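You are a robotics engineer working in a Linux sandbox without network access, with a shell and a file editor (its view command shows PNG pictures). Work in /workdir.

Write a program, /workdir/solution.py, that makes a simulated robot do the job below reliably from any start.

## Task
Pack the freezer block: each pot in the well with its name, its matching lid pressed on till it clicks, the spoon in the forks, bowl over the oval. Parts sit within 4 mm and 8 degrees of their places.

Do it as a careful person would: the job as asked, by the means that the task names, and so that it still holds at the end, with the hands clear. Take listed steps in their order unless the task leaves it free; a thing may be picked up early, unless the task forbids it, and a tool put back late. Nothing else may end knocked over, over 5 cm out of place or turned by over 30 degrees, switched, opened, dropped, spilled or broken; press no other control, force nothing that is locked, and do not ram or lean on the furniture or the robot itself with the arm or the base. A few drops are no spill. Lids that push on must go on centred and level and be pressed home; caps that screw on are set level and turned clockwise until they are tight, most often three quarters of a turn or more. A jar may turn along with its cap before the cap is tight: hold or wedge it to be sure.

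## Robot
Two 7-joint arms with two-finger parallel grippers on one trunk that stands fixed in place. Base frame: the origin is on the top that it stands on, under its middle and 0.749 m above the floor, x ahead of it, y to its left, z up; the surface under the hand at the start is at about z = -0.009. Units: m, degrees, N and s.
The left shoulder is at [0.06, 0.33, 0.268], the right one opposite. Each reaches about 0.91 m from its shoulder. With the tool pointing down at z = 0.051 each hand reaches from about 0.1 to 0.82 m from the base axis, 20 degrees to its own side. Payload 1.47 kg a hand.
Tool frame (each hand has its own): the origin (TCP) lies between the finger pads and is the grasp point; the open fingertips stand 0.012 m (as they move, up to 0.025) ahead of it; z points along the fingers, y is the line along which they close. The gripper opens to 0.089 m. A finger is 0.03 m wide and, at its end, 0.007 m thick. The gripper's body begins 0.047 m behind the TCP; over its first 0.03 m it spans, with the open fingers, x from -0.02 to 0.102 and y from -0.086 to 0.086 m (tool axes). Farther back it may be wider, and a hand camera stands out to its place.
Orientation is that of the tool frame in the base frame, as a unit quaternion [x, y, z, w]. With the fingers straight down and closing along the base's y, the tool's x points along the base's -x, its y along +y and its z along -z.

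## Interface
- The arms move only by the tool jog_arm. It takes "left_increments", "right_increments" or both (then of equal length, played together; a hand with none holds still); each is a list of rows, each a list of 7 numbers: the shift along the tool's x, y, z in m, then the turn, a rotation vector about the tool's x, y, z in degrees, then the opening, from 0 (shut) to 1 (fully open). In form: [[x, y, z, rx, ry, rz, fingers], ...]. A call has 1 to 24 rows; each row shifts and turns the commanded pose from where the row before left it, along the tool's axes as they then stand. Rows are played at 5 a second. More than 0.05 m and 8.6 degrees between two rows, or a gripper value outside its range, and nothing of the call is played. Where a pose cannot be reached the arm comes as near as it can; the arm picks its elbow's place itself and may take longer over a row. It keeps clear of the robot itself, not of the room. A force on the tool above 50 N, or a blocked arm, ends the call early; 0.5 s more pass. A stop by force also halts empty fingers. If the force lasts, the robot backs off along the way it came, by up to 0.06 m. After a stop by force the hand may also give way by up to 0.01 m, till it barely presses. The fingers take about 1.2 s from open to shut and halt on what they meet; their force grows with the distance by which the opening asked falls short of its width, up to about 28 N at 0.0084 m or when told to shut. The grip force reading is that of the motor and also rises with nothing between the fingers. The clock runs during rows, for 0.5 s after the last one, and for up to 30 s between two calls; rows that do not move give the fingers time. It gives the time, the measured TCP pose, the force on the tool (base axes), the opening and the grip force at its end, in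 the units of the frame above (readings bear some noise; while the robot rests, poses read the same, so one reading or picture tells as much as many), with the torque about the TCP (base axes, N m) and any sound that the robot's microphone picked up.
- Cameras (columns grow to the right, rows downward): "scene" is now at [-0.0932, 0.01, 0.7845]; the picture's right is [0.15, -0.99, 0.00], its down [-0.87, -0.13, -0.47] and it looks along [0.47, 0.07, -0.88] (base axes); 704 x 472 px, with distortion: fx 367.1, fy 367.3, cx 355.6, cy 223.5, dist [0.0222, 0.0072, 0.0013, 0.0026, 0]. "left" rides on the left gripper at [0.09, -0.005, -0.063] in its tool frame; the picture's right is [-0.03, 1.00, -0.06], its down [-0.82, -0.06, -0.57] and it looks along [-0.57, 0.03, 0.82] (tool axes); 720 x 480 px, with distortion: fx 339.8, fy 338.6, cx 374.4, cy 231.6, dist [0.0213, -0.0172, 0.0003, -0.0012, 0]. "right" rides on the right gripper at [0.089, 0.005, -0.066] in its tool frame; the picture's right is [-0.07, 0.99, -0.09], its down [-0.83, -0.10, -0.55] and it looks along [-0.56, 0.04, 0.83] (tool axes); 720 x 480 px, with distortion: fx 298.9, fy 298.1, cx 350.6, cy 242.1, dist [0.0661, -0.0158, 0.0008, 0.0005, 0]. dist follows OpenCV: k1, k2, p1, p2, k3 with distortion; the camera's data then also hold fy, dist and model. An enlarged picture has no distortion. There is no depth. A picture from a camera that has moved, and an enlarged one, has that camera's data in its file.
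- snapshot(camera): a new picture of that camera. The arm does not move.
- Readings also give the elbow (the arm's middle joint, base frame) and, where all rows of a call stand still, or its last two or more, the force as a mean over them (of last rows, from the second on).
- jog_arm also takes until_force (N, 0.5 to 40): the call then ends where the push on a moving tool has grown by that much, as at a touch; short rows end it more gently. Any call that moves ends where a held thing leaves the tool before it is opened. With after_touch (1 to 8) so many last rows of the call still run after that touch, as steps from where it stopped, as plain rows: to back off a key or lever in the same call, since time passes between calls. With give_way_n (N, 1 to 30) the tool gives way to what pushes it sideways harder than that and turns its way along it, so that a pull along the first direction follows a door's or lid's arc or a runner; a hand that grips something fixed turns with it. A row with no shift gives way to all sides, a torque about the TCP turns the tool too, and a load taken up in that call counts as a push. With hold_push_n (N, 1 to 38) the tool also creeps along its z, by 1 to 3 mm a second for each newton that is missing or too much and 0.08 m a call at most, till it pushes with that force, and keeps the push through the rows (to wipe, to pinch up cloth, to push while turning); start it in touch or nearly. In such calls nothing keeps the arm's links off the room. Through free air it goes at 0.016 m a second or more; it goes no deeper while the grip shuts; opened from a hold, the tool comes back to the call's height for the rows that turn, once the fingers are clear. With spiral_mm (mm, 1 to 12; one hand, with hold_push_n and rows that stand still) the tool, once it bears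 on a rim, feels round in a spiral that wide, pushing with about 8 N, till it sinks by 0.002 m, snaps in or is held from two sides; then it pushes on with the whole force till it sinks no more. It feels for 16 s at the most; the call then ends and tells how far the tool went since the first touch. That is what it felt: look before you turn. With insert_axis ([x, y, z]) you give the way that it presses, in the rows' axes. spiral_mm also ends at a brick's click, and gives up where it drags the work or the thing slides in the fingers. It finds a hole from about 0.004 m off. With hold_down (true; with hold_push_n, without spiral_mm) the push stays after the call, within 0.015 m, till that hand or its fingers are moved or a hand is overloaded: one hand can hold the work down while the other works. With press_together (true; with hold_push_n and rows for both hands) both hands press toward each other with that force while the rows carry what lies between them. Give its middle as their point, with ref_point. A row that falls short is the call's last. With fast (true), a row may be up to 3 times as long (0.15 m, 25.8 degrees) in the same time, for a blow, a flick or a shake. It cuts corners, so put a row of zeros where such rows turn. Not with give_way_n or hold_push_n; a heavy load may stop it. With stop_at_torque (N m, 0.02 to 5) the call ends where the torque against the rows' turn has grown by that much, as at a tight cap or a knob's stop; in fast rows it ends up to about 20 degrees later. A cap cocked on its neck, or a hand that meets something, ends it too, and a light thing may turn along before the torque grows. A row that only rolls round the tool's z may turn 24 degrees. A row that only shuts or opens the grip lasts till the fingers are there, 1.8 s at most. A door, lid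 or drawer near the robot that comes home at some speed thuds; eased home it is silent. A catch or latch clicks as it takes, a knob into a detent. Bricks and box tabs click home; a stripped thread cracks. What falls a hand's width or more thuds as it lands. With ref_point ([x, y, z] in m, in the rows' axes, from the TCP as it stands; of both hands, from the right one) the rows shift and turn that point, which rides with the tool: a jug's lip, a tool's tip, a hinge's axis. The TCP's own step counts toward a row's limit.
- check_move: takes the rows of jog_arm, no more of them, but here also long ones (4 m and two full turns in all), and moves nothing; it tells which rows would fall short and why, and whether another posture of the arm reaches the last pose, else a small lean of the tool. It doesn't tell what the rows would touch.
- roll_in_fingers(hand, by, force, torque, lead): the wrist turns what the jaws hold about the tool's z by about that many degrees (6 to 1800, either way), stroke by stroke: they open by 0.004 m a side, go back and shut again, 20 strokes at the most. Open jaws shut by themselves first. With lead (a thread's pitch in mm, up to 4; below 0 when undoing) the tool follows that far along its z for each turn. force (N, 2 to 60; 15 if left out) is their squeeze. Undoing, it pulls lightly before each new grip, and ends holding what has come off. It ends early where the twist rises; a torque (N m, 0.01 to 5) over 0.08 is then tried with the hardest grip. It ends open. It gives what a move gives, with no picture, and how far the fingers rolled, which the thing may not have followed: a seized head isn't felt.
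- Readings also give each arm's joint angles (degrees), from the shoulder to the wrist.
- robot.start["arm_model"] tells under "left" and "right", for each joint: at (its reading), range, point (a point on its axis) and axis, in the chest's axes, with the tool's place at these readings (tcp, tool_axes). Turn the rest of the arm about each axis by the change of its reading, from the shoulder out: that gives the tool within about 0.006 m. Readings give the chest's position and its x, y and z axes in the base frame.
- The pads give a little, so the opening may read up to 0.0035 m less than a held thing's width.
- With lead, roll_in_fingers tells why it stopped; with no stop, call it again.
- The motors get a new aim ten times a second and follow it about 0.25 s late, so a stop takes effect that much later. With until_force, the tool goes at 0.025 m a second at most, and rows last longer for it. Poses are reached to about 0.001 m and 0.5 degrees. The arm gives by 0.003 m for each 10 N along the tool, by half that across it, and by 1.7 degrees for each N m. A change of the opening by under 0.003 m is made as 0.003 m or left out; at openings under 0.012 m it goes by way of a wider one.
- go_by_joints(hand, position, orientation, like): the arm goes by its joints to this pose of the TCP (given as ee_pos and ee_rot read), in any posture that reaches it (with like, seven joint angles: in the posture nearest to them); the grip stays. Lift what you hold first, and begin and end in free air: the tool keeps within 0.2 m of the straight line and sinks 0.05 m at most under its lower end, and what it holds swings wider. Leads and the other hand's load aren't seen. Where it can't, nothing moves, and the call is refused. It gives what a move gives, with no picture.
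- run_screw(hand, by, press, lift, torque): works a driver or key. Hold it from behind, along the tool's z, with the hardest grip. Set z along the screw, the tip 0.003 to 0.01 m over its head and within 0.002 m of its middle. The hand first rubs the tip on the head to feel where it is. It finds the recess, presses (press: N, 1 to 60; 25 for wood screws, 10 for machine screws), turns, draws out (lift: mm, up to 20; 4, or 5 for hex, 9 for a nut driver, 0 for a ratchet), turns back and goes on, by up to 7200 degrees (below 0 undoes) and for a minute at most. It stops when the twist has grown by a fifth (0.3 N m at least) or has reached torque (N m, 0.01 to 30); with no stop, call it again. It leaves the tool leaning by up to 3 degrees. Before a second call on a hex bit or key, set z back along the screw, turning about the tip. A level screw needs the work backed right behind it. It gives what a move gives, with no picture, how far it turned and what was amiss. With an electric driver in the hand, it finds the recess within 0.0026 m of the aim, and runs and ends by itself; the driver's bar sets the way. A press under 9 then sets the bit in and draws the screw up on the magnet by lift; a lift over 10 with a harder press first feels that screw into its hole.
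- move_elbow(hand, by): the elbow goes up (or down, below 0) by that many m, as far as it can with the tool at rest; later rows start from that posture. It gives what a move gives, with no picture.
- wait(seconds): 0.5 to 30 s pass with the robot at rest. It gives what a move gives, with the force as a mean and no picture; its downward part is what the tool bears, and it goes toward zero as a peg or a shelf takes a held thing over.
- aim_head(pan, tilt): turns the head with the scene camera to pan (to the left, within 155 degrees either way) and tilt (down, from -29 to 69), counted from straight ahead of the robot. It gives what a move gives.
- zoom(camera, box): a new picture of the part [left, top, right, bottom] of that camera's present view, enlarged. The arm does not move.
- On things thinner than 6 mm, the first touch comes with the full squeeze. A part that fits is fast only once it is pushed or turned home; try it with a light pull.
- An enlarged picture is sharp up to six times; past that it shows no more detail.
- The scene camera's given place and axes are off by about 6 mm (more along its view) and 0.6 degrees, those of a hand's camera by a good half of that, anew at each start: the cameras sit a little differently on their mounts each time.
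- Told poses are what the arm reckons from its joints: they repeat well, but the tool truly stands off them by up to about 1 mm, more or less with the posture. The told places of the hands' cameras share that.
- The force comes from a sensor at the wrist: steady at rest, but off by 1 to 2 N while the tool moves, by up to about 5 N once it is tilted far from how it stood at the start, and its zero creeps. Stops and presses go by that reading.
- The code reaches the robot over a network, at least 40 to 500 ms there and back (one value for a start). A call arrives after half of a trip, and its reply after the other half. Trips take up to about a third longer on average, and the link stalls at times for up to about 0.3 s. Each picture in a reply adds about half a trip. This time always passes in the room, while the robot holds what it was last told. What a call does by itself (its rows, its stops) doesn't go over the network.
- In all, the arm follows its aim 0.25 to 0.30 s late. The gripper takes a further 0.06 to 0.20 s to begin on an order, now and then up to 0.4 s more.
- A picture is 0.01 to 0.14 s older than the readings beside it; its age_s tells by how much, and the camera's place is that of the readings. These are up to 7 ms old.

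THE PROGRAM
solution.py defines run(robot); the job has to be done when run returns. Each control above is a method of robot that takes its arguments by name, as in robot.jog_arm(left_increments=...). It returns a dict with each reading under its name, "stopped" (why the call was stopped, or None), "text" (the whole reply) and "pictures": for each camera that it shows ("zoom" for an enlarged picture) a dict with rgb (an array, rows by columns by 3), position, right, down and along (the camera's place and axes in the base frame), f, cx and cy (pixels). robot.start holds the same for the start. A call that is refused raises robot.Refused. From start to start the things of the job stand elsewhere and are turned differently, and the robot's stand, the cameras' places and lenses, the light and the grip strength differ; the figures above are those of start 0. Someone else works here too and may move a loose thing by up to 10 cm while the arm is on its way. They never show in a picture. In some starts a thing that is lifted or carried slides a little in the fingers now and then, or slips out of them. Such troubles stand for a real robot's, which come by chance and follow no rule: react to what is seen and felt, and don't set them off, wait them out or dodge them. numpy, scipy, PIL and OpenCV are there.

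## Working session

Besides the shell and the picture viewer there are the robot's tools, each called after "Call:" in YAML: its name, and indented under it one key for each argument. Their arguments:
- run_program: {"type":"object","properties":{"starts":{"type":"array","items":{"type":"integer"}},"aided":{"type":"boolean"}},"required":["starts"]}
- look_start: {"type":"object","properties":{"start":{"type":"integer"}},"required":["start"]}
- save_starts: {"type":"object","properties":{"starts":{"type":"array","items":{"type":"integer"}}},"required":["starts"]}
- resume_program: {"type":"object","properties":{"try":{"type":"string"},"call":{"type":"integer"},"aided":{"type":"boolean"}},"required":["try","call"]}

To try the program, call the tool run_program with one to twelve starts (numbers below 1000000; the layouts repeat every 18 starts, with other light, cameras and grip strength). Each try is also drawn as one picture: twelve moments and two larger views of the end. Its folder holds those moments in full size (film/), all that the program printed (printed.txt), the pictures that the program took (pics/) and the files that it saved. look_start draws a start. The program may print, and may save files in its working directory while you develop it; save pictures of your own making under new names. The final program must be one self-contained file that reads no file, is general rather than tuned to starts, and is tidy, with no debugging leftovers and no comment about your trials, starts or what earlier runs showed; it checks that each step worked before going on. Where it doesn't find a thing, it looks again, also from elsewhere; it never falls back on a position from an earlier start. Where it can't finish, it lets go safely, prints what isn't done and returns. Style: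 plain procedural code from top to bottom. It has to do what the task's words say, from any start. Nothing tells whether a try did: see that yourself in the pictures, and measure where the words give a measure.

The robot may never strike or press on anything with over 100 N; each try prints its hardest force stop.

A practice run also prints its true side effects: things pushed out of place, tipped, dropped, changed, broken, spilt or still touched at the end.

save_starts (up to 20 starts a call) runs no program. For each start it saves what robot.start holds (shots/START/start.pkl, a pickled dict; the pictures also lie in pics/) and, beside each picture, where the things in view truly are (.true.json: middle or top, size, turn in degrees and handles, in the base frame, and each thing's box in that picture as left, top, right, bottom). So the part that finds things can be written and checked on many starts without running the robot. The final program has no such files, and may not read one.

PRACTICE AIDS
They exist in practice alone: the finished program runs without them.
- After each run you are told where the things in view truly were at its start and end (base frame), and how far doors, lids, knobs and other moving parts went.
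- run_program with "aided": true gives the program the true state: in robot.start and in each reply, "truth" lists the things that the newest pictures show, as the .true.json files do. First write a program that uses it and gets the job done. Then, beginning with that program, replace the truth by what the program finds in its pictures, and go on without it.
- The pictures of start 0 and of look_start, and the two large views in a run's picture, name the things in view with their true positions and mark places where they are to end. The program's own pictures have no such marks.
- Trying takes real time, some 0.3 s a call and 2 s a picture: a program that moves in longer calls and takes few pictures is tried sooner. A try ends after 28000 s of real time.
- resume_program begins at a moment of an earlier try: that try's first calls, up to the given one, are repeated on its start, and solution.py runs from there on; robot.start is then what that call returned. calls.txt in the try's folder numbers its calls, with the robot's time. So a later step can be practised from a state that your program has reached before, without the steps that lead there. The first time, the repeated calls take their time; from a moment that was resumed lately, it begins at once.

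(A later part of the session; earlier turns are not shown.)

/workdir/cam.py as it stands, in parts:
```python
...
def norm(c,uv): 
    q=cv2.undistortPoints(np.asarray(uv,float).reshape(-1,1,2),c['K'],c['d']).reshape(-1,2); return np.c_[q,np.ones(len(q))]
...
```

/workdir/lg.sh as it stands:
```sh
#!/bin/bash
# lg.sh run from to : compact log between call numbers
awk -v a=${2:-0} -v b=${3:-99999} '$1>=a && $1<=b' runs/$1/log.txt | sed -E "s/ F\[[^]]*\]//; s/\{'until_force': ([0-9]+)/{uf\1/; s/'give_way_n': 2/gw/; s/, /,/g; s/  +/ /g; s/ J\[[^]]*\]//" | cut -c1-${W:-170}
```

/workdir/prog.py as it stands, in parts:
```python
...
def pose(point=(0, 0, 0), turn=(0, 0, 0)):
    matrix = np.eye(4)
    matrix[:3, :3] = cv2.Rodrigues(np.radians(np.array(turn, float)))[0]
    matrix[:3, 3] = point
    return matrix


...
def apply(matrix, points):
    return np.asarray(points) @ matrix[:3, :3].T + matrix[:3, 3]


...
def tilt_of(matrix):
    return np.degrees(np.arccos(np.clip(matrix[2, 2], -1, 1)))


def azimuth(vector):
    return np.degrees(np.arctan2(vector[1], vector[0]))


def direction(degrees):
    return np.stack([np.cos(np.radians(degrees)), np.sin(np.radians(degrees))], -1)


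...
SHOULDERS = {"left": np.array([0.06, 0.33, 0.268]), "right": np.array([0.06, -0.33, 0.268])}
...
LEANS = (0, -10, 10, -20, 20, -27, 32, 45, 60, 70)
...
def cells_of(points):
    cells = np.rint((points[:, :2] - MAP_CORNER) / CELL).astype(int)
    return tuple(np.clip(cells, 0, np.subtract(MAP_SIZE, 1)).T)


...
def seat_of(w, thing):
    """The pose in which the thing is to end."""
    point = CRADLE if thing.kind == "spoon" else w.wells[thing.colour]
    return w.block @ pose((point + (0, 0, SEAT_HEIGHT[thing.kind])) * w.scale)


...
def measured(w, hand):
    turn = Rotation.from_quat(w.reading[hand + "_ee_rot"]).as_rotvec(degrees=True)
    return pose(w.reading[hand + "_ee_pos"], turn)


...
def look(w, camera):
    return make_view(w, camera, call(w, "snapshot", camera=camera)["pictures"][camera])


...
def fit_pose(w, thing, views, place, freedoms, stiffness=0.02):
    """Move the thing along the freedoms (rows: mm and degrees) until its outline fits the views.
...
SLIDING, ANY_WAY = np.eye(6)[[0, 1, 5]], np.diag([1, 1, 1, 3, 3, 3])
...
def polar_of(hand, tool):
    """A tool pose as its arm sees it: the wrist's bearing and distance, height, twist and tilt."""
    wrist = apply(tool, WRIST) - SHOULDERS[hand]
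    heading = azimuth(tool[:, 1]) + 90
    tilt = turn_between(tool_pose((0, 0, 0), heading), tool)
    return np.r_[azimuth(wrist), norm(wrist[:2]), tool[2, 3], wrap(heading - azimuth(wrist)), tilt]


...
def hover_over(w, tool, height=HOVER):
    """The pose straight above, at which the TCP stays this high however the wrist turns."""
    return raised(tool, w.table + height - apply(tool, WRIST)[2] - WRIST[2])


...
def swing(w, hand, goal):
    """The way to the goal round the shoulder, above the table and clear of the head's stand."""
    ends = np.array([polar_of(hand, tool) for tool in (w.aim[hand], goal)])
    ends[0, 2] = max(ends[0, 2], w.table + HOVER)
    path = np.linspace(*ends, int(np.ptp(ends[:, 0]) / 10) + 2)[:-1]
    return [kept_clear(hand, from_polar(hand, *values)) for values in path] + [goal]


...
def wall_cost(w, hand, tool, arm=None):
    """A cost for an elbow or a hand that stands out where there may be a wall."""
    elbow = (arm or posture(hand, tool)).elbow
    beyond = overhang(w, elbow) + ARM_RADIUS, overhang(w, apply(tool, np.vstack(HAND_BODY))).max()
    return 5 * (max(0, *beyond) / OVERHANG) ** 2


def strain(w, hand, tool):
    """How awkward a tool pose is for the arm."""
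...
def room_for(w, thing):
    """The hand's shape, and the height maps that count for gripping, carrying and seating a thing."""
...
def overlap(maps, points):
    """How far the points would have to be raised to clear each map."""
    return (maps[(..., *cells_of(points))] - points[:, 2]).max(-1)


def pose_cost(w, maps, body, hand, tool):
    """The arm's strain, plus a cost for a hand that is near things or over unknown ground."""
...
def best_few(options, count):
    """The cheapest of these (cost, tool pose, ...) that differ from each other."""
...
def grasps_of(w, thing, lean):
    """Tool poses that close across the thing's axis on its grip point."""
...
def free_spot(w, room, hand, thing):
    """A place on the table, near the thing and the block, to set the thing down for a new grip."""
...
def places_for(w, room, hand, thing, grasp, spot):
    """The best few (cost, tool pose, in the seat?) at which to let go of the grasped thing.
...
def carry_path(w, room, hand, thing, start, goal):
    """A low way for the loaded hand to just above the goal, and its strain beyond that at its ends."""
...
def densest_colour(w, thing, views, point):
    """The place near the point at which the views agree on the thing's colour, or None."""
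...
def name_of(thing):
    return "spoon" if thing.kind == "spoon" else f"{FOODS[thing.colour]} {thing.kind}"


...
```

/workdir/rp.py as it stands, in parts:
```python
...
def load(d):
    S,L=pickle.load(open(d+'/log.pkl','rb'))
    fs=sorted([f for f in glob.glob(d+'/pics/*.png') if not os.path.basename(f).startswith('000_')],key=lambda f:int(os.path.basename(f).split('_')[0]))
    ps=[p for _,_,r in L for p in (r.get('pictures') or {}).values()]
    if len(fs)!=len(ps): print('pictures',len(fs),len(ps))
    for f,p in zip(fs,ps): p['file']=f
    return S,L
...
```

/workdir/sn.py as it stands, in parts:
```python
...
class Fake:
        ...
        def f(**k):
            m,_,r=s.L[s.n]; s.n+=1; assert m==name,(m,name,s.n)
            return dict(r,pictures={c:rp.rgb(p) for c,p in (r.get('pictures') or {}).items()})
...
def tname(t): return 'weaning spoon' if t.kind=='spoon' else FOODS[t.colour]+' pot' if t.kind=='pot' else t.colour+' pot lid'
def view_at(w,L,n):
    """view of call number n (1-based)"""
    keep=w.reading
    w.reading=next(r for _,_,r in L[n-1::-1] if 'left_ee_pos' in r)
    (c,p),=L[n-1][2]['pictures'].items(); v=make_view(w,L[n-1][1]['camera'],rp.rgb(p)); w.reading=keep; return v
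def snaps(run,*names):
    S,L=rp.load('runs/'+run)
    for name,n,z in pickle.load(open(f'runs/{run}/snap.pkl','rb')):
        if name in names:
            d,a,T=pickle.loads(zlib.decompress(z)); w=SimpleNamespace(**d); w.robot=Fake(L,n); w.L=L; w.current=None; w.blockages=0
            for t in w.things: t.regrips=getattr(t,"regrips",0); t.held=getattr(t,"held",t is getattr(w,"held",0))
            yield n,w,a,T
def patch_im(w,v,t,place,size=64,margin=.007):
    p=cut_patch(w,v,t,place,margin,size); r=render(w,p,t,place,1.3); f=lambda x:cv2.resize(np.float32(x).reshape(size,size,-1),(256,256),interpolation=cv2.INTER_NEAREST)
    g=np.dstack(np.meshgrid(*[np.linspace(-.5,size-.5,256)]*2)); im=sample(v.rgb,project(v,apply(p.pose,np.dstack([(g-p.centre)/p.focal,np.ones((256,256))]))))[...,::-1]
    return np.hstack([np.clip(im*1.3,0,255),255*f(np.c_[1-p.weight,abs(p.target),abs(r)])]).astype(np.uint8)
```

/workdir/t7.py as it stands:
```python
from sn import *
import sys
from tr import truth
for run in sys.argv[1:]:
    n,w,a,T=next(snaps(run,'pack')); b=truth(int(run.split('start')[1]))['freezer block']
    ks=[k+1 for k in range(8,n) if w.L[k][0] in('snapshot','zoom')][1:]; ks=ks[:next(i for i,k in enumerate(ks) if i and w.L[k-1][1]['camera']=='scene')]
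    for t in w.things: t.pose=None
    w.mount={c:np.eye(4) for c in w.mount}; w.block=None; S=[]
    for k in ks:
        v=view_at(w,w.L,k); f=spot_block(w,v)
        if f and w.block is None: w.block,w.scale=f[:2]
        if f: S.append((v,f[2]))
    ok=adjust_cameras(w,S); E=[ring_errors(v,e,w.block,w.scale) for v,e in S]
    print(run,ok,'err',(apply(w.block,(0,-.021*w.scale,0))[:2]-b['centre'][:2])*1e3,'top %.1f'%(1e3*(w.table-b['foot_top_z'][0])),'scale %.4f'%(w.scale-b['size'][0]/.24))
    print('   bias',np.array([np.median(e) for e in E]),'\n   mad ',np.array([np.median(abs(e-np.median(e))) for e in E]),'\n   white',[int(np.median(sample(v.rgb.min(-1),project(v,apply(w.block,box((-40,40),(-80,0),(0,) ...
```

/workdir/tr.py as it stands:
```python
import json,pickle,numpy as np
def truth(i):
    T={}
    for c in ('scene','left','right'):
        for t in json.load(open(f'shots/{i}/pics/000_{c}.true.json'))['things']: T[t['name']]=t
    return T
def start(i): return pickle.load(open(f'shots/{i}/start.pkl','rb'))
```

View /workdir/v/a.png

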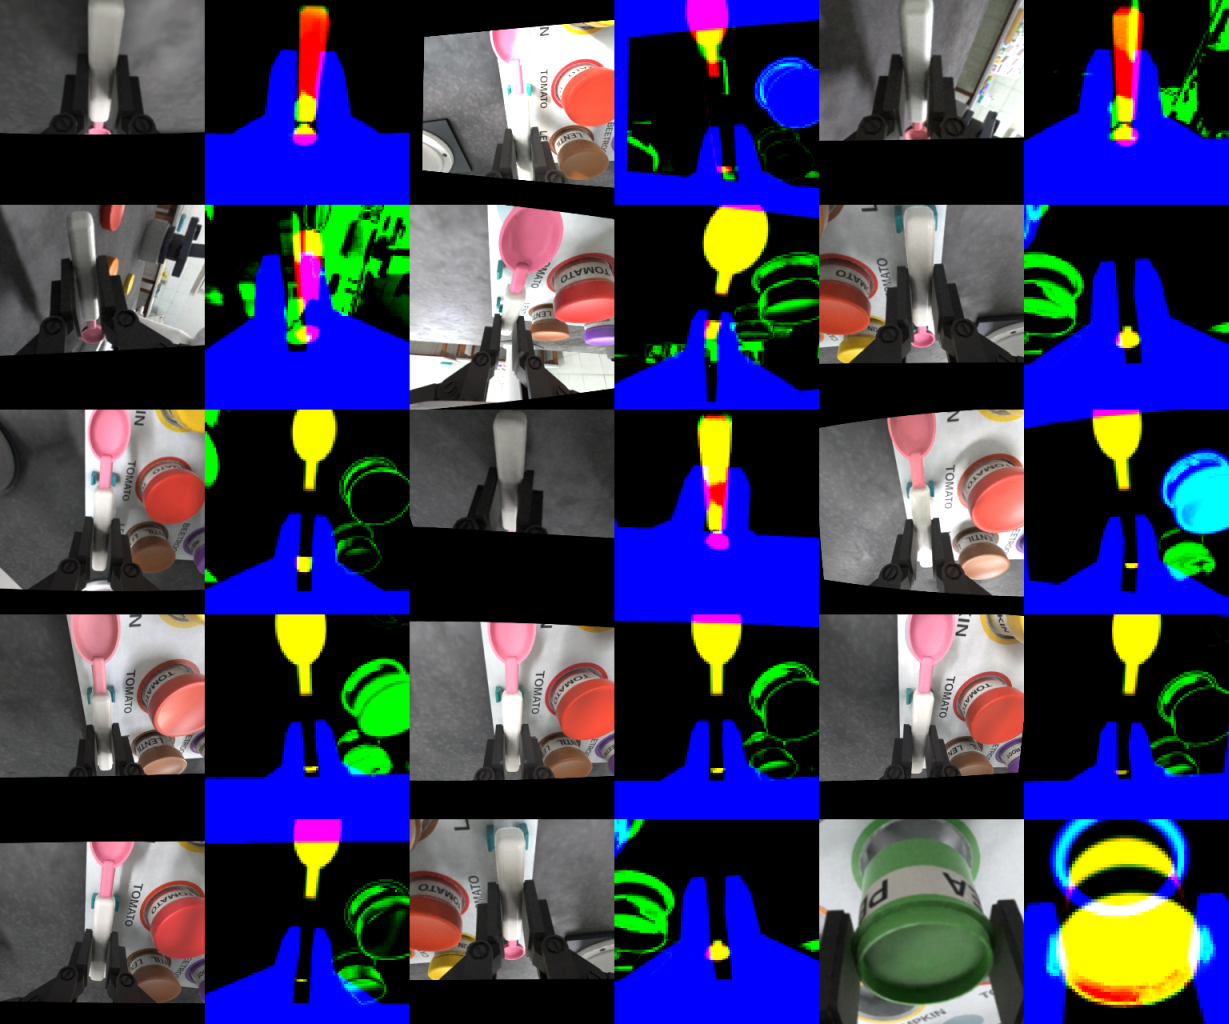

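```bash
cd /workdir && python3 - <<'E'
import pickle,numpy as np
from numpy.linalg import norm
R=pickle.load(open('b0.pkl','rb'))
for r in R:
    if r[2]=='held_pose' and r[8]>2.4 and not r[0].startswith('020') and not (r[0]=='018_start4' and r[3]=='spoon'): print(*r[:2],*r[3:5],'misfit %.2f start %.1f end %.1f tilterr %.1f'%(r[5],r[8],norm(r[6]),r[7]))
E
grep -h ' held ' runs/01[68]*/log.txt runs/021*/log.txt | grep -v 'truetilt [01] ' | cut -c1-190 | head -30
```

```text
016_start0 92 pot green misfit 0.19 start 5.3 end 2.0 tilterr 3.2
016_start0 98 pot green misfit 0.04 start 3.6 end 0.7 tilterr 0.0
016_start0 122 pot green misfit 0.06 start 3.7 end 1.5 tilterr 0.2
016_start0 130 pot green misfit 0.03 start 2.8 end 0.9 tilterr 0.3
016_start0 154 pot green misfit 0.06 start 3.1 end 8.6 tilterr 8.0
016_start0 161 pot green misfit 0.04 start 8.0 end 0.5 tilterr 0.7
016_start0 184 pot green misfit 0.04 start 4.6 end 1.9 tilterr 0.7
016_start0 239 pot red misfit 0.10 start 4.9 end 1.3 tilterr 0.4
016_start0 316 pot orange misfit 0.06 start 2.9 end 7.0 tilterr 6.8
016_start0 324 pot orange misfit 0.04 start 6.4 end 0.9 tilterr -0.3
016_start0 355 pot orange misfit 0.10 start 2.8 end 1.9 tilterr -4.9
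016_start0 398 pot purple misfit 0.08 start 4.4 end 2.9 tilterr 2.0
016_start0 406 pot purple misfit 0.05 start 6.5 end 1.1 tilterr -0.9
016_start0 756 lid brown misfit 0.03 start 7.6 end 0.7 tilterr 12.8
016_start0 803 lid brown misfit 0.05 start 2.5 end 1.1 tilterr -2.7
016_start0 812 lid brown misfit 0.06 start 2.5 end 1.1 tilterr 0.1
016_start0 969 spoon pink misfit 0.14 start 2.4 end 0.5 tilterr -0.6
016_start11 92 pot green misfit 0.07 start 4.3 end 2.2 tilterr 0.9
016_start11 97 pot green misfit 0.03 start 5.9 end 0.4 tilterr -0.7
016_start11 142 pot red misfit 0.06 start 5.5 end 1.8 tilterr 0.6
016_start11 149 pot red misfit 0.04 start 8.2 end 2.6 tilterr -0.6
016_start11 288 pot brown misfit 0.05 start 5.6 end 2.5 tilterr 0.9
016_start11 294 pot brown misfit 0.03 start 7.7 end 2.7 tilterr -0.1
016_start11 379 lid orange misfit 0.02 start 3.7 end 1.6 tilterr 0.1
016_start13 110 pot green misfit 0.05 start 3.8 end 1.6 tilterr 0.4
016_start13 219 pot purple misfit 0.04 start 2.8 end 1.2 tilterr -0.2
018_start0 367 spoon pink misfit 0.14 start 3.6 end 3.0 tilterr 1.2
021_start7 179 pot yellow misfit 0.04 start 16.5 end 1.7 tilterr -1.6
021_start7 545 lid purple misfit 0.01 start 3.0 end 1.4 tilterr 0.5
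021_start8 116 pot red misfit 0.03 start 2.5 end 2.5 tilterr 1.0
021_start8 229 lid red misfit 0.10 start 2.5 end 2.5 tilterr 2.3
98 160s   held [3.1, 0.2, 28.5] change [-4.3, -0.2, 3.6] 3.8 pea pot [373.2, 154.6, 51.1] tilt 3.5 err [-1.8, 0.6, -0.9] truetilt 4 0.05
130 228s   held [-1.8, -0.0, 30.1] change [-3.5, 0.3, 2.7] 3.8 pea pot [370.3, 152.2, 51.6] tilt 4.0 err [-0.7, -0.8, -1.4] truetilt 5 0.04
161 300s   held [-4.8, 0.1, 30.5] change [-9.2, 0.1, 6.0] 9.7 pea pot [367.1, 145.2, 48.5] tilt 9.6 err [-0.9, -1.8, -2.5] truetilt 10 0.08
164 314s    STOP stopped in row 5 (right hand): it sank and bears again, or is held from two sides; the commanded pose is now the measured one
215 403s    STOP stopped in row 5 (left hand): it sank and bears again, or is held from two sides; the commanded pose is now the measured one
247 458s   held [2.7, 0.2, 28.3] change [-1.3, -0.1, 1.1] 1.5 tomato pot [287.5, 147.8, 52.3] tilt 1.5 err [-1.5, 1.8, -0.7] truetilt 2 0.05
250 466s    STOP stopped in row 5 (left hand): it sank and bears again, or is held from two sides; the commanded pose is now the measured one
268 491s    STOP stopped in row 7 (left hand): the held thing left the tool; the commanded pose is now the measured one
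294 543s    STOP stopped in row 5 (left hand): it sank and bears again, or is held from two sides; the commanded pose is now the measured one
324 591s   held [-4.4, 0.2, 29.4] change [-7.1, -0.3, 4.3] 8.3 carrot pot [369.4, 220.4, 49.2] tilt 8.2 err [0.4, -1.6, -1.8] truetilt 9 0.06
327 607s    STOP stopped in row 5 (right hand): it sank and bears again, or is held from two sides; the commanded pose is now the measured one
355 654s   held [-0.7, -0.5, 29.1] change [-0.5, 1.7, 1.1] 1.5 carrot pot [370.3, 223.2, 53.9] tilt 1.7 err [-0.7, 2.2, -1.1] truetilt 6 0.11
377 700s    STOP stopped in row 5 (left hand): it sank and bears again, or is held from two sides; the commanded pose is now the measured one
406 747s   held [3.0, 0.3, 29.5] change [4.1, 0.1, -3.1] 2.7 beetroot pot [369.6, 62.9, 55.4] tilt 3.1 err [0.6, -1.1, -1.6] truetilt 3 0.07
428 790s    STOP stopped in row 5 (left hand): it sank and bears again, or is held from two sides; the commanded pose is now the measured one
465 862s    STOP stopped in row 5 (left hand): it sank and bears again, or is held from two sides; the commanded pose is now the measured one
522 964s    STOP stopped in row 11 (right hand): the held thing left the tool; the commanded pose is now the measured one
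548 1010s   held [-17.7, -0.1, 19.0] change [-3.7, -0.2, 3.2] 0.5 tomato lid [361.2, -139.7, 31.5] tilt 84.3 err [-2.8, -1.7, -1.5] truetilt 92 0.01
568 1052s   held [-11.3, -0.3, 13.8] change [-1.3, -0.0, 0.7] 0.7 tomato lid [363.0, -138.1, 15.5] tilt 89.5 err [-0.0, -0.1, -1.5] truetilt 90 0.11
727 1346s    STOP stopped in row 13 (left hand): the held thing left the tool; the commanded pose is now the measured one
756 1400s   held [12.9, 0.1, 20.5] change [0.1, 0.3, -7.3] 10.7 lentil lid [244.6, -79.5, 38.0] tilt 95.7 err [-0.4, 0.5, -0.0] truetilt 84 0.04
775 1443s   held [-14.0, -0.2, 15.2] change [0.5, -0.5, -0.5] 0.6 lentil lid [281.3, -71.0, -1.9] tilt 178.7 err [0.3, 0.0, 1.1] truetilt 180 0.02
784 1456s   held [-16.9, 0.2, 18.0] change [-2.9, 0.3, 2.8] 0.3 lentil lid [273.4, -81.2, 31.8] tilt 84.6 err [-2.6, 0.8, -0.2] truetilt 85 0.03
803 1495s   held [10.5, 0.9, 21.7] change [-1.8, 1.4, 3.3] 1.3 lentil lid [243.9, -71.2, -4.1] tilt 177.3 err [-1.1, -0.2, -1.1] truetilt 180 0.06
812 1509s   held [10.7, 0.3, 21.7] change [0.2, -0.7, -0.0] 0.4 lentil lid [237.7, -80.2, 39.7] tilt 84.8 err [-1.3, 0.8, -1.3] truetilt 86 0.08
838 1555s   held [-5.5, -0.1, 20.7] change [-5.3, 0.4, 3.6] 0.6 lentil lid [276.2, 64.8, 62.2] tilt 0.5 err [-3.8, 3.8, -1.8] truetilt 177 0.18
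878 1636s   held [1.4, -0.3, 17.5] change [2.0, -3.9, -3.9] 0.7 lentil lid [275.5, 60.2, 66.8] tilt 1.4 err [-0.5, -3.8, -2.2] truetilt 178 0.01
885 1663s   held [1.7, 0.3, 16.5] change [0.3, 0.6, -0.9] 0.5 lentil lid [279.8, 60.0, 66.5] tilt 0.4 err [-2.2, -3.0, -2.5] truetilt 179 0.02
892 1689s   held [1.2, 0.3, 16.3] change [-0.4, 0.0, -0.3] 0.1 lentil lid [279.0, 60.4, 66.2] tilt 0.2 err [-2.0, -2.6, -2.8] truetilt 179 0.02
899 1716s   held [5.1, -0.2, 13.4] change [3.9, -0.5, -2.9] 1.8 lentil lid [279.7, -79.2, 14.1] tilt 1.8 err [0.7, -0.2, -0.9] truetilt 179 0.01
```

```bash
cd /workdir && W=190 ./lg.sh 021_start7 169 188; W=190 ./lg.sh 021_start2 58 78;  W=190 ./lg.sh 021_start2 0 58 | grep adjust; python3 t7.py 021_start2 | tail -20
```

```text
169 235s PLAN pumpkin pot ('right',[44.9,0.45,0.04,-4.9,0.0,0.0,-0.0])
170 235s track pumpkin pot [381.6,-9.9,15.8] tilt 0.0 err [0.6,-0.9,0.8] truetilt 0 0.04
172 237s track pumpkin pot [381.2,-9.7,15.8] tilt 0.0 err [0.2,-0.7,0.8] truetilt 0 0.04
173 240s move True {uf6} right [381.3,-9.0,43.7] w60.3 off [0.1,0.7,-0.4]
174 242s pick True right [380.3,-9.2,43.8] w48.9
179 250s held [-8.5,0.7,40.0] change [-8.9,-0.3,11.9] 3.1 pumpkin pot [337.5,-226.0,42.6] tilt 3.4 err [0.5,-0.0,1.6] truetilt 5 0.04
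179 250s block True [254.2,-215.1,16.8] 147.06
180 251s move True {uf8} right [352.9,-221.4,81.3] w43.9 off [-1.0,-0.3,-1.8]
181 254s move False {uf9,gw} right [354.0,-220.8,64.4] w43.9 off [1.1,0.6,6.2]
181 254s insert True off seat [0.1,0.3,1.2]
184 256s block True [254.8,-214.9,16.8] 147.04
184 256s looks True [-1.1,0.0,0.0] pumpkin pot [344.1,-224.0,23.8] tilt 0.0 err [1.1,-0.0,0.8] truetilt 0 0.07
184 256s PACKED pumpkin pot [344.1,-224.0,23.8] tilt 0.0 err [1.1,-0.0,0.8] truetilt 0
188 264s PLAN lentil pot ('left',[-21.68,0.38,0.04,1.68,0.0,0.0,-0.0])
58 54s PLAN pea pot ('left',[-25.22,0.56,0.05,-4.78,0.0,-0.0,0.0])
59 54s track pea pot [566.6,91.5,17.6] tilt 0.0 err [0.6,0.5,-0.4] truetilt 0 0.04
61 55s track pea pot [566.3,92.0,17.6] tilt 0.0 err [0.3,1.0,-0.4] truetilt 0 0.05
62 58s move True {uf6} left [566.7,92.1,45.7] w62.8 off [0.4,0.1,-0.4]
63 60s pick True left [566.8,92.1,45.9] w51.2
67 64s held [-0.5,0.0,28.9] change [-0.2,-0.3,0.6] 0.6 pea pot [367.5,54.0,55.8] tilt 0.7 err [-0.5,0.0,-0.2] truetilt 0 0.03
67 64s block True [327.4,41.7,18.6] -72.2
68 66s move True {uf8} left [367.9,54.0,75.0] w51.2 off [0.3,-0.4,-0.1]
69 68s move False {uf9,gw} left [367.4,54.1,65.8] w51.2 off [-0.3,-0.2,16.1]
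70 76s STOP stopped in row 5 (left hand): it sank and bears again,or is held from two sides; the commanded pose is now the measured one
70 76s move False {'hold_push_n': 10,'spiral_mm': 4} left [364.3,58.1,56.3] w51.2 off [-3.1,4.0,-9.5]
71 78s move True {uf9,gw} left [366.6,56.1,55.0] w51.2 off [2.3,-2.0,5.3]
71 78s insert True off seat [-1.0,1.7,0.3]
74 81s block True [327.0,41.4,18.6] -72.17
74 81s looks True [0.1,0.1,0.0] pea pot [367.0,54.3,25.8] tilt 0.0 err [-0.0,0.3,-0.2] truetilt 0 0.05
74 81s PACKED pea pot [367.0,54.3,25.8] tilt 0.0 err [-0.0,0.3,-0.2] truetilt 0
77 86s PLAN tomato pot ('left',[-80.76,0.24,0.05,20.76,0.0,-10.0,0.0])
78 86s track tomato pot [73.9,135.6,17.6] tilt 0.0 err [-0.1,0.6,-0.4] truetilt 0 0.06
35 42s adjust 10 srrrrrlllll [0.09,56.95,0.26,0.3,0.18,0.2,0.07,0.24,0.16,0.08,0.2] [327.3,41.6,18.6] 1.0247 table -6.0 [-0.006,0.032] {'scene': [2.2,-5.3,-7.5],'left': [2.4,5.4,2.1],'right'
35 42s adjust 10 srrrrlllll [0.09,0.26,0.3,0.18,0.2,0.07,0.24,0.16,0.08,0.2] [327.3,41.6,18.6] 1.0247 table -6.0 [-0.006,0.032] {'scene': [2.2,-5.3,-7.5],'left': [2.4,5.4,2.1],'right': [0.5,
       1, 1, 1, 1, 1, 1, 1, 1, 2, 2, 2, 2, 2, 2, 2, 2, 2, 2, 2, 2, 2, 2, 2, 2, 2, 2, 2, 2, 2, 2, 2, 2, 2, 2, 2, 2, 2, 2, 2, 2, 2, 2, 2, 2, 3, 3, 3, 3, 3, 3, 3, 3, 3, 3, 3, 3, 3, 3, 3, 3, 3, 3, 3, 3,
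       3, 3, 3, 4, 4, 4, 4, 4, 4, 4, 4, 4, 4, 4, 4, 4, 4, 4, 4, 4, 4, 4, 4, 4, 4, 4, 4, 4, 4, 4, 4, 4, 4, 4, 4, 4, 4, 4, 4, 5, 5, 5, 5, 5, 5, 5, 5, 5, 5, 5, 5, 5, 5, 5, 5, 5, 5, 5, 5, 5, 5, 5, 5, 5,
       5, 5, 5, 5, 5, 5, 5, 5, 5, 5, 5]), free=np.int64(203), colours=array([ 0.33-0.01j,  0.33-0.01j,  0.33-0.01j,  0.34-0.01j,  0.34-0.01j,  0.34-0.01j,  0.33-0.01j,  0.34-0.01j,  0.34-0.01j,  0.34-0.01j,  0.33-0.01j,  0.32-0.01j,  0.32-0.01j,  0.33-0.01j,
        0.31-0.01j,  0.31-0.01j,  0.3 -0.01j,  0.3 -0.01j,  0.3 -0.01j,  0.29-0.01j,  0.3 -0.01j,  0.28-0.01j,  0.29-0.01j,  0.29-0.01j,  0.3 -0.01j,  0.3 -0.01j,  0.3 -0.01j,  0.31-0.01j,
        0.31-0.01j,  0.31-0.01j,  0.31-0.01j,  0.32-0.01j,  0.31-0.01j,  0.31-0.01j,  0.32-0.01j,  0.33-0.01j, -0.08+0.21j, -0.09+0.21j, -0.08+0.21j, -0.09+0.21j, -0.09+0.22j, -0.08+0.22j,
       -0.08+0.22j, -0.09+0.23j, -0.09+0.23j, -0.09+0.23j, -0.09+0.23j, -0.09+0.23j, -0.09+0.22j, -0.09+0.22j, -0.09+0.22j, -0.09+0.21j, -0.08+0.21j, -0.08+0.21j, -0.09+0.21j, -0.08+0.21j,
       -0.09+0.21j, -0.08+0.2j , -0.08+0.2j , -0.08+0.2j , -0.08+0.2j , -0.08+0.2j , -0.08+0.21j, -0.09+0.21j, -0.08+0.21j, -0.09+0.21j, -0.09+0.21j, -0.08+0.21j, -0.09+0.21j, -0.08+0.2j ,
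       -0.08+0.21j, -0.08+0.21j,  0.16+0.16j,  0.16+0.16j,  0.17+0.16j,  0.16+0.15j,  0.16+0.16j,  0.16+0.16j,  0.17+0.16j,  0.16+0.15j,  0.17+0.16j,  0.17+0.16j,  0.17+0.16j,  0.16+0.16j,
        0.17+0.16j,  0.16+0.16j,  0.16+0.15j,  0.16+0.15j,  0.15+0.15j,  0.15+0.14j,  0.15+0.14j,  0.14+0.14j,  0.13+0.13j,  0.13+0.13j,  0.12+0.13j,  0.12+0.12j,  0.12+0.13j,  0.12+0.13j,
        0.12+0.13j,  0.12+0.13j,  0.13+0.13j,  0.13+0.13j,  0.14+0.14j,  0.15+0.15j,  0.15+0.15j,  0.15+0.15j,  0.16+0.15j,  0.16+0.16j,  0.3 +0.12j,  0.29+0.12j,  0.3 +0.12j,  0.3 +0.12j,
        0.3 +0.13j,  0.3 +0.12j,  0.3 +0.13j,  0.28+0.11j,  0.28+0.11j,  0.27+0.11j,  0.27+0.1j ,  0.26+0.1j ,  0.26+0.1j ,  0.27+0.11j,  0.27+0.11j,  0.27+0.11j,  0.27+0.11j,  0.27+0.11j,
        0.28+0.11j,  0.28+0.11j,  0.29+0.11j,  0.29+0.12j,  0.29+0.12j,  0.16+0.05j,  0.16+0.05j,  0.17+0.05j,  0.18+0.06j,  0.17+0.05j,  0.18+0.05j,  0.18+0.05j,  0.19+0.05j,  0.18+0.06j,
        0.19+0.05j,  0.18+0.06j,  0.18+0.06j,  0.18+0.05j,  0.19+0.06j,  0.17+0.05j,  0.17+0.05j,  0.17+0.05j,  0.17+0.05j,  0.18+0.05j,  0.18+0.05j,  0.17+0.05j,  0.18+0.05j,  0.17+0.05j,
        0.18+0.05j,  0.17+0.05j,  0.17+0.05j,  0.17+0.05j,  0.17+0.05j,  0.16+0.05j,  0.16+0.05j,  0.15+0.05j,  0.16+0.05j,  0.15+0.05j,  0.15+0.05j,  0.15+0.05j,  0.16+0.05j,  0.  -0.16j,
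        0.01-0.16j,  0.01-0.16j,  0.  -0.16j,  0.  -0.17j,  0.  -0.17j,  0.  -0.17j,  0.  -0.17j,  0.01-0.17j,  0.01-0.17j,  0.  -0.18j,  0.  -0.17j,  0.  -0.17j,  0.  -0.17j,  0.  -0.17j,
        0.01-0.17j,  0.01-0.17j,  0.01-0.17j,  0.  -0.17j,  0.01-0.16j,  0.  -0.17j,  0.  -0.17j,  0.01-0.17j,  0.  -0.17j,  0.  -0.18j,  0.01-0.17j,  0.01-0.17j,  0.  -0.17j,  0.01-0.17j,
        0.  -0.17j,  0.  -0.16j,  0.  -0.17j,  0.  -0.16j,  0.  -0.16j,  0.  -0.16j,  0.01-0.16j])))] err [0.78 0.04] top -0.0 scale -0.0045
   bias [-0.06 56.95 -0.01 -0.05 -0.1  -0.07 -0.01 -0.03  0.06  0.   -0.  ] 
   mad  [ 0.08 19.99  0.26  0.3   0.18  0.21  0.07  0.24  0.17  0.07  0.19] 
   white [211, 203, 182, 208, 200, 194, 225, 223, 232, 175, 233] [216, 144, 178, 177, 188, 205, 216, 216, 192, 216, 203]
```

```bash
cd /workdir && rm t7.py && export OMP_NUM_THREADS=1 OPENBLAS_NUM_THREADS=1 && cat > t8.py <<'E'
from sn import *
run='021_start4'
for n,w,a,T in snaps(run,'plan_pick'):
    t,=a
    if n not in range(590,600) and n!=635 and n not in range(470,480): continue
    print(n,name_of(t)); room=room_for(w,t); out=[]
    for hand in SHOULDERS:
        spot=free_spot(w,room,hand,t)
        for lean in LEANS:
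            G=[(pose_cost(w,room.gripping,room.body,hand,g),g) for g in grasps_of(w,t,lean)]
            if t.kind=='lid': print(hand,lean,[(round(strain(w,hand,g),1),(overlap(room.gripping,apply(g,room.body))[:2]*1e3).round().tolist()) for _,g in G])
            for c,g in best_few(G,2):
                wc=max(wall_cost(w, hand, tool) for tool in swing(w, hand, hover_over(w, g))[1:])
                for m,goal,s in places_for(w,room,hand,t,g,spot):
                    if s: out.append((hand,lean,round(c,1),round(wc,1),round(m,1),round(strain(w,hand,goal),1),(overlap(room.seating,apply(goal,room.body))*1e3).round(),round(carry_path(w,room,hand,t,g,goal)[1],1),polar_of(hand,goal)[[0,1,3]]))
    for o in out: print(*o)
E
python3 t8.py; grep -h walls runs/021_start4/log.txt | cut -c1-100; ls runs/021_start4/film
```

```text
474 spoon
right 0 0.6 0.0 13.4 2.0 [-0. -0. 15. 16. 20.] 0.1 [  72.34    0.34 -153.59]
right -10 0.7 0.0 13.9 2.6 [-0. -0.  8. 11. 16.] 0 [  68.8     0.3  -150.06]
right -27 1.8 0.0 58.6 4.2 [-0.  1.  1.  1. 22.] 0.0 [  61.04    0.24 -142.3 ]
596 spoon
left 10 3.4 0.0 11.7 1.9 [-0. -0. 15. 16. 20.] 0 [-72.29   0.31  -8.97]
right 0 1.6 0.0 12.5 2.0 [-0. -0. 15. 16. 20.] 0.1 [  72.34    0.34 -153.59]
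right 0 2.0 0.0 11.0 0.5 [-0. -0. 15. 16. 20.] 0.1 [72.34  0.34 26.41]
right -10 1.1 0.0 13.2 2.6 [-0. -0.  8. 11. 16.] 0 [  68.8     0.3  -150.06]
right -10 2.2 0.0 11.3 0.8 [-0. -0. 15. 16. 19.] 0 [75.2   0.37 23.54]
right 10 2.2 0.0 12.0 1.5 [-0. -0.  8. 13. 16.] 0.5 [68.8   0.3  29.94]
right 10 2.6 0.0 13.1 2.6 [-0. -0. 15. 16. 20.] 0.0 [  75.2     0.37 -156.46]
right -27 1.9 0.0 58.0 4.2 [-0.  1.  1.  1. 22.] 0.0 [  61.04    0.24 -142.3 ]
right -27 2.2 0.0 55.4 1.9 [-0. 20. 20. 21. 23.] 0.3 [79.08  0.44 19.67]
right 32 4.0 0.0 16.0 5.1 [-0. -0. -0.  3. 20.] 0 [58.07  0.22 40.67]
635 lentil lid
left 0 [(np.float64(1.3), [15.0, 17.0]), (np.float64(0.2), [15.0, 17.0])]
left -10 [(np.float64(1.9), [24.0, 24.0]), (np.float64(0.8), [16.0, 16.0])]
left 10 [(np.float64(2.2), [15.0, 16.0]), (np.float64(1.3), [23.0, 23.0])]
left -20 [(np.float64(2.5), [43.0, 43.0]), (np.float64(1.4), [15.0, 15.0])]
left 20 [(np.float64(3.1), [16.0, 16.0]), (np.float64(2.6), [16.0, 24.0])]
left -27 [(np.float64(3.4), [56.0, 56.0]), (np.float64(1.9), [14.0, 16.0])]
left 32 [(np.float64(4.0), [15.0, 16.0]), (np.float64(5.4), [61.0, 61.0])]
left 45 [(np.float64(4.9), [15.0, 24.0]), (np.float64(inf), [137.0, 140.0])]
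left 60 [(np.float64(6.0), [15.0, 23.0]), (np.float64(inf), [198.0, 198.0])]
left 70 [(np.float64(6.9), [15.0, 15.0]), (np.float64(inf), [228.0, 228.0])]
right 0 [(np.float64(0.6), [15.0, 17.0]), (np.float64(0.7), [15.0, 17.0])]
right -10 [(np.float64(1.0), [24.0, 24.0]), (np.float64(1.1), [16.0, 16.0])]
right 10 [(np.float64(1.6), [15.0, 16.0]), (np.float64(1.6), [23.0, 23.0])]
right -20 [(np.float64(1.6), [43.0, 43.0]), (np.float64(1.6), [15.0, 15.0])]
right 20 [(np.float64(2.5), [16.0, 16.0]), (np.float64(2.7), [16.0, 24.0])]
right -27 [(np.float64(2.7), [56.0, 56.0]), (np.float64(2.0), [14.0, 16.0])]
right 32 [(np.float64(3.7), [15.0, 16.0]), (np.float64(5.4), [61.0, 61.0])]
right 45 [(np.float64(4.8), [15.0, 24.0]), (np.float64(inf), [137.0, 140.0])]
right 60 [(np.float64(6.0), [15.0, 23.0]), (np.float64(inf), [198.0, 198.0])]
right 70 [(np.float64(inf), [15.0, 15.0]), (np.float64(inf), [228.0, 228.0])]
3 0s walls [  4. -86.  94.] [0.78 0.58 0.83]
8 8s walls [  3. -87.  93.] [0.79 0.57 0.84]
76 81s walls [  3. -87.  93.] [0.79 0.57 0.84]
419 607s walls [  3. -87.  93.] [0.79 0.57 0.84]
436 624s walls [  3. -87.  93.] [0.79 0.57 0.84]
451 641s walls [  3. -87.  93.] [0.79 0.57 0.84]
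466 658s walls [  3. -87.  93.] [0.79 0.57 0.84]
628 841s walls [  3. -87.  93.] [0.79 0.57 0.84]
00_0s.png
01_55s.png
02_100s.png
03_187s.png
04_334s.png
05_418s.png
06_532s.png
07_607s.png
08_722s.png
09_822s.png
10_842s.png
11_863s.png
```

View /workdir/runs/021_start4/film.png

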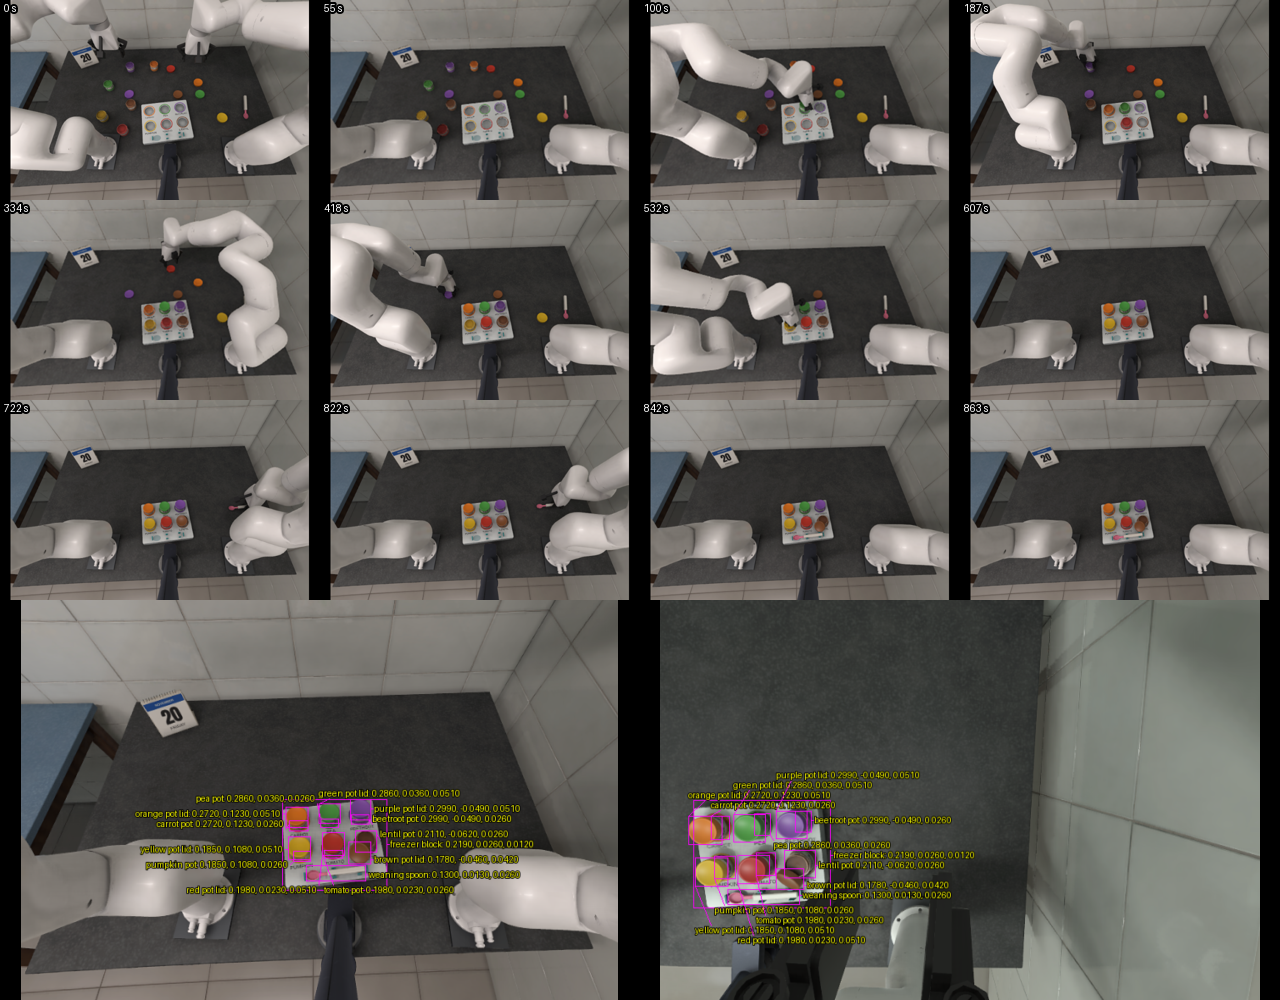

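```bash
cd /workdir && export OMP_NUM_THREADS=1 OPENBLAS_NUM_THREADS=1 && cat > t8.py <<'E'
from sn import *
run='021_start4'
for n,w,a,T in snaps(run,'deliver'):
    hand,t,_=a
    if t.kind!='spoon' or n>520: continue
    held=inv(measured(w,hand))@t.pose; t.pose=w.aim[hand]@held; room=room_for(w,t)
    for roll in (0,-3,3,-6,6):
        tool=seat_of(w,t)@pose(turn=(roll,0,0))@inv(held); P=apply(tool,room.body)
        o=room.seating[0][cells_of(P)]-P[:,2]; k=o.argmax()
        print(n,roll,round(strain(w,hand,tool),1),overlap(room.seating,P)*1e3,'at',P[k]*1e3,'tool',room.body[k]*1e3)
E
python3 t8.py; W=200 ./lg.sh 021_start4 599 618
```

```text
484 0 2.0 [21.17 21.17 21.3  24.54 31.03] at [ 73.4  -11.02  85.83] tool [-12.    60.14 -40.97]
484 -3 2.0 [-1.05 18.12 18.12 18.49 25.59] at [157.17 -26.6   18.9 ] tool [ 16.   -20.52  25.03]
484 3 inf [24.38 24.38 27.19 27.19 33.3 ] at [ 72.61 -26.31  82.62] tool [  3.    60.14 -40.97]
484 -6 2.0 [ 0.02  0.02 15.25 15.86 19.71] at [152.     4.99  17.83] tool [-16.   -20.52  25.03]
484 6 inf [27.75 27.75 30.   32.59 35.71] at [ 69.73 -26.76  79.25] tool [  3.    60.14 -40.97]
499 0 0.1 [21.15 21.15 21.29 24.54 31.04] at [ 74.47 -20.36  85.85] tool [  3.   -60.14 -40.97]
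499 -3 0.3 [-0.94 18.08 18.46 18.46 22.02] at [156.78 -26.84  18.78] tool [-16.    20.52  25.03]
499 3 0.3 [24.38 24.38 24.38 27.22 33.33] at [ 70.05 -11.93  82.62] tool [ 12.   -60.14 -40.97]
499 -6 0.5 [ 0.11  0.11 15.19 15.81 19.67] at [156.41 -26.9   17.73] tool [-16.    20.52  25.03]
499 6 0.6 [27.76 27.76 30.04 30.04 35.76] at [ 67.17 -12.37  79.24] tool [ 12.   -60.14 -40.97]
514 0 0.1 [21.15 21.15 21.29 24.54 31.04] at [ 74.25 -20.13  85.85] tool [  3.   -60.14 -40.97]
514 -3 0.3 [-0.95 18.07 18.45 18.45 25.57] at [156.55 -26.66  18.79] tool [-16.    20.52  25.03]
514 3 0.3 [24.39 24.39 27.23 27.23 33.34] at [ 69.83 -11.7   82.61] tool [ 12.   -60.14 -40.97]
514 -6 0.5 [ 0.09  0.09 15.18 15.79 19.65] at [156.18 -26.71  17.75] tool [-16.    20.52  25.03]
514 6 0.6 [27.78 27.78 30.06 32.66 35.78] at [ 66.95 -12.15  79.22] tool [ 12.   -60.14 -40.97]
599 815s PLAN spoon ('right',[-6.82,0.28,0.02,105.47,0.0,0.0,0.0])
600 815s track spoon [330.3,-336.9,-0.4] tilt 0.0 err [0.3,0.1,-0.4] truetilt 0 yawerr -0.5 0.09
602 817s track spoon [329.9,-336.5,-0.4] tilt 0.0 err [-0.1,0.5,-0.4] truetilt 0 yawerr -0.4 0.04
603 820s move True {uf6} right [333.7,-363.2,19.3] w27.2 off [-0.2,-0.1,0.1]
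604 822s pick True right [333.7,-363.1,19.4] w15.2
608 828s held [27.2,-0.8,19.3] change [0.2,-1.0,-0.4] 0.4 spoon [130.0,12.7,77.9] tilt 6.2 err [-1.0,-0.3,-1.1] truetilt 6 yawerr -0.5 0.05
608 828s block True [240.2,29.7,17.8] -81.2
609 830s move True {uf8} right [136.3,-13.2,62.3] w15.2 off [0.6,0.5,-0.4]
610 833s move False {uf9,gw} right [135.1,-13.5,45.5] w15.2 off [-0.8,0.1,5.7]
610 833s insert True off seat [-0.6,0.2,0.7]
613 836s block True [240.5,29.8,17.8] -81.18
613 836s looks True [0.1,0.8,0.0] spoon [129.0,12.5,25.4] tilt 0.0 err [-1.0,-0.5,-0.6] truetilt 0 yawerr -0.2 0.05
613 836s PACKED spoon [129.0,12.5,25.4] tilt 0.0 err [-1.0,-0.5,-0.6] truetilt 0 yawerr -0.2
618 841s block True [241.3,30.0,17.8] -81.3
618 841s looks True [0.4,1.0,0.0] carrot lid [271.8,121.6,50.3] tilt 0.0 err [-0.2,-1.4,-0.7] truetilt 0 0.09
618 841s looks True [0.9,-0.2,0.0] pea lid [284.8,36.7,50.3] tilt 0.0 err [-1.2,0.7,-0.7] truetilt 0 0.09
618 841s looks True [1.1,0.1,0.0] beetroot lid [297.8,-48.3,50.3] tilt 0.0 err [-1.2,0.7,-0.7] truetilt 0 0.09
618 841s looks True [0.4,-0.3,0.0] pumpkin lid [184.7,108.3,50.3] tilt 0.0 err [-0.3,0.3,-0.7] truetilt 0 0.11
618 841s looks True [0.5,0.6,0.0] tomato lid [197.7,23.4,50.3] tilt 0.0 err [-0.3,0.4,-0.7] truetilt 0 0.12
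618 841s looks True [0.8,0.4,0.0] lentil pot [210.7,-61.6,25.4] tilt 0.0 err [-0.3,0.4,-0.6] truetilt 0 0.16
618 841s looks True [0.4,0.7,0.0] spoon [129.8,13.0,25.4] tilt 0.0 err [-0.2,-0.0,-0.6] truetilt 0 yawerr -0.3 0.07
618 841s CHECK ['lentil lid']
```

```bash
cd /workdir && export OMP_NUM_THREADS=1 OPENBLAS_NUM_THREADS=1 && cat > t8.py <<'E'
from sn import *
import sys
run='021_start4'
for n,w,a,T in snaps(run,'inspect'):
    if n<390 or n>405: continue
    t,=a; V=[]; k=n
    while len(V)<3:
        k+=1
        if w.L[k-1][0]=='snapshot': V.append(view_at(w,w.L,k)); T.update({x['name']:x for x in w.L[k-1][2].get('truth',[])})
    tt=T[tname(t)]; print(n,tt)
    pt=np.r_[t.pose[:2,3],w.table+.02]; t.pose=None
    middle=densest_colour(w,t,V,pt); print(middle)
    F=[fit_pose(w,t,V,pose(tt['centre'],18*np.r_[direction(y),0]),ANY_WAY) for y in range(0,360,60)]
    for p,m in F: print(round(m,2),p[:3,3]*1e3,tilt_of(p),azimuth(p[:,2]))
    p=min(F,key=lambda f:f[1])[0]
    cv2.imwrite('v/a.png',np.hstack([patch_im(w,v,t,p) for v in V]))
E
python3 t8.py
```

```text
398 {'name': 'brown pot lid', 'centre': [0.204, -0.056, 0.053], 'size': [0.056, 0.056, 0.013], 'yaw': 69.0, 'tilt': 18, 'foot_top_z': [0.035, 0.07]}
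None
0.19 [203.8  -55.71  52.81] 18.573233998340292 147.85875118758847
0.19 [203.77 -55.7   52.81] 18.68232534989071 147.87249731548036
0.19 [203.8  -55.7   52.81] 18.524223177751956 147.6906527948004
0.19 [203.8  -55.7   52.83] 18.586735667786336 147.74918526541157
0.19 [203.81 -55.7   52.84] 18.570238537243387 147.48108302760158
0.19 [203.79 -55.7   52.8 ] 18.628551704308666 147.61842277573047
```

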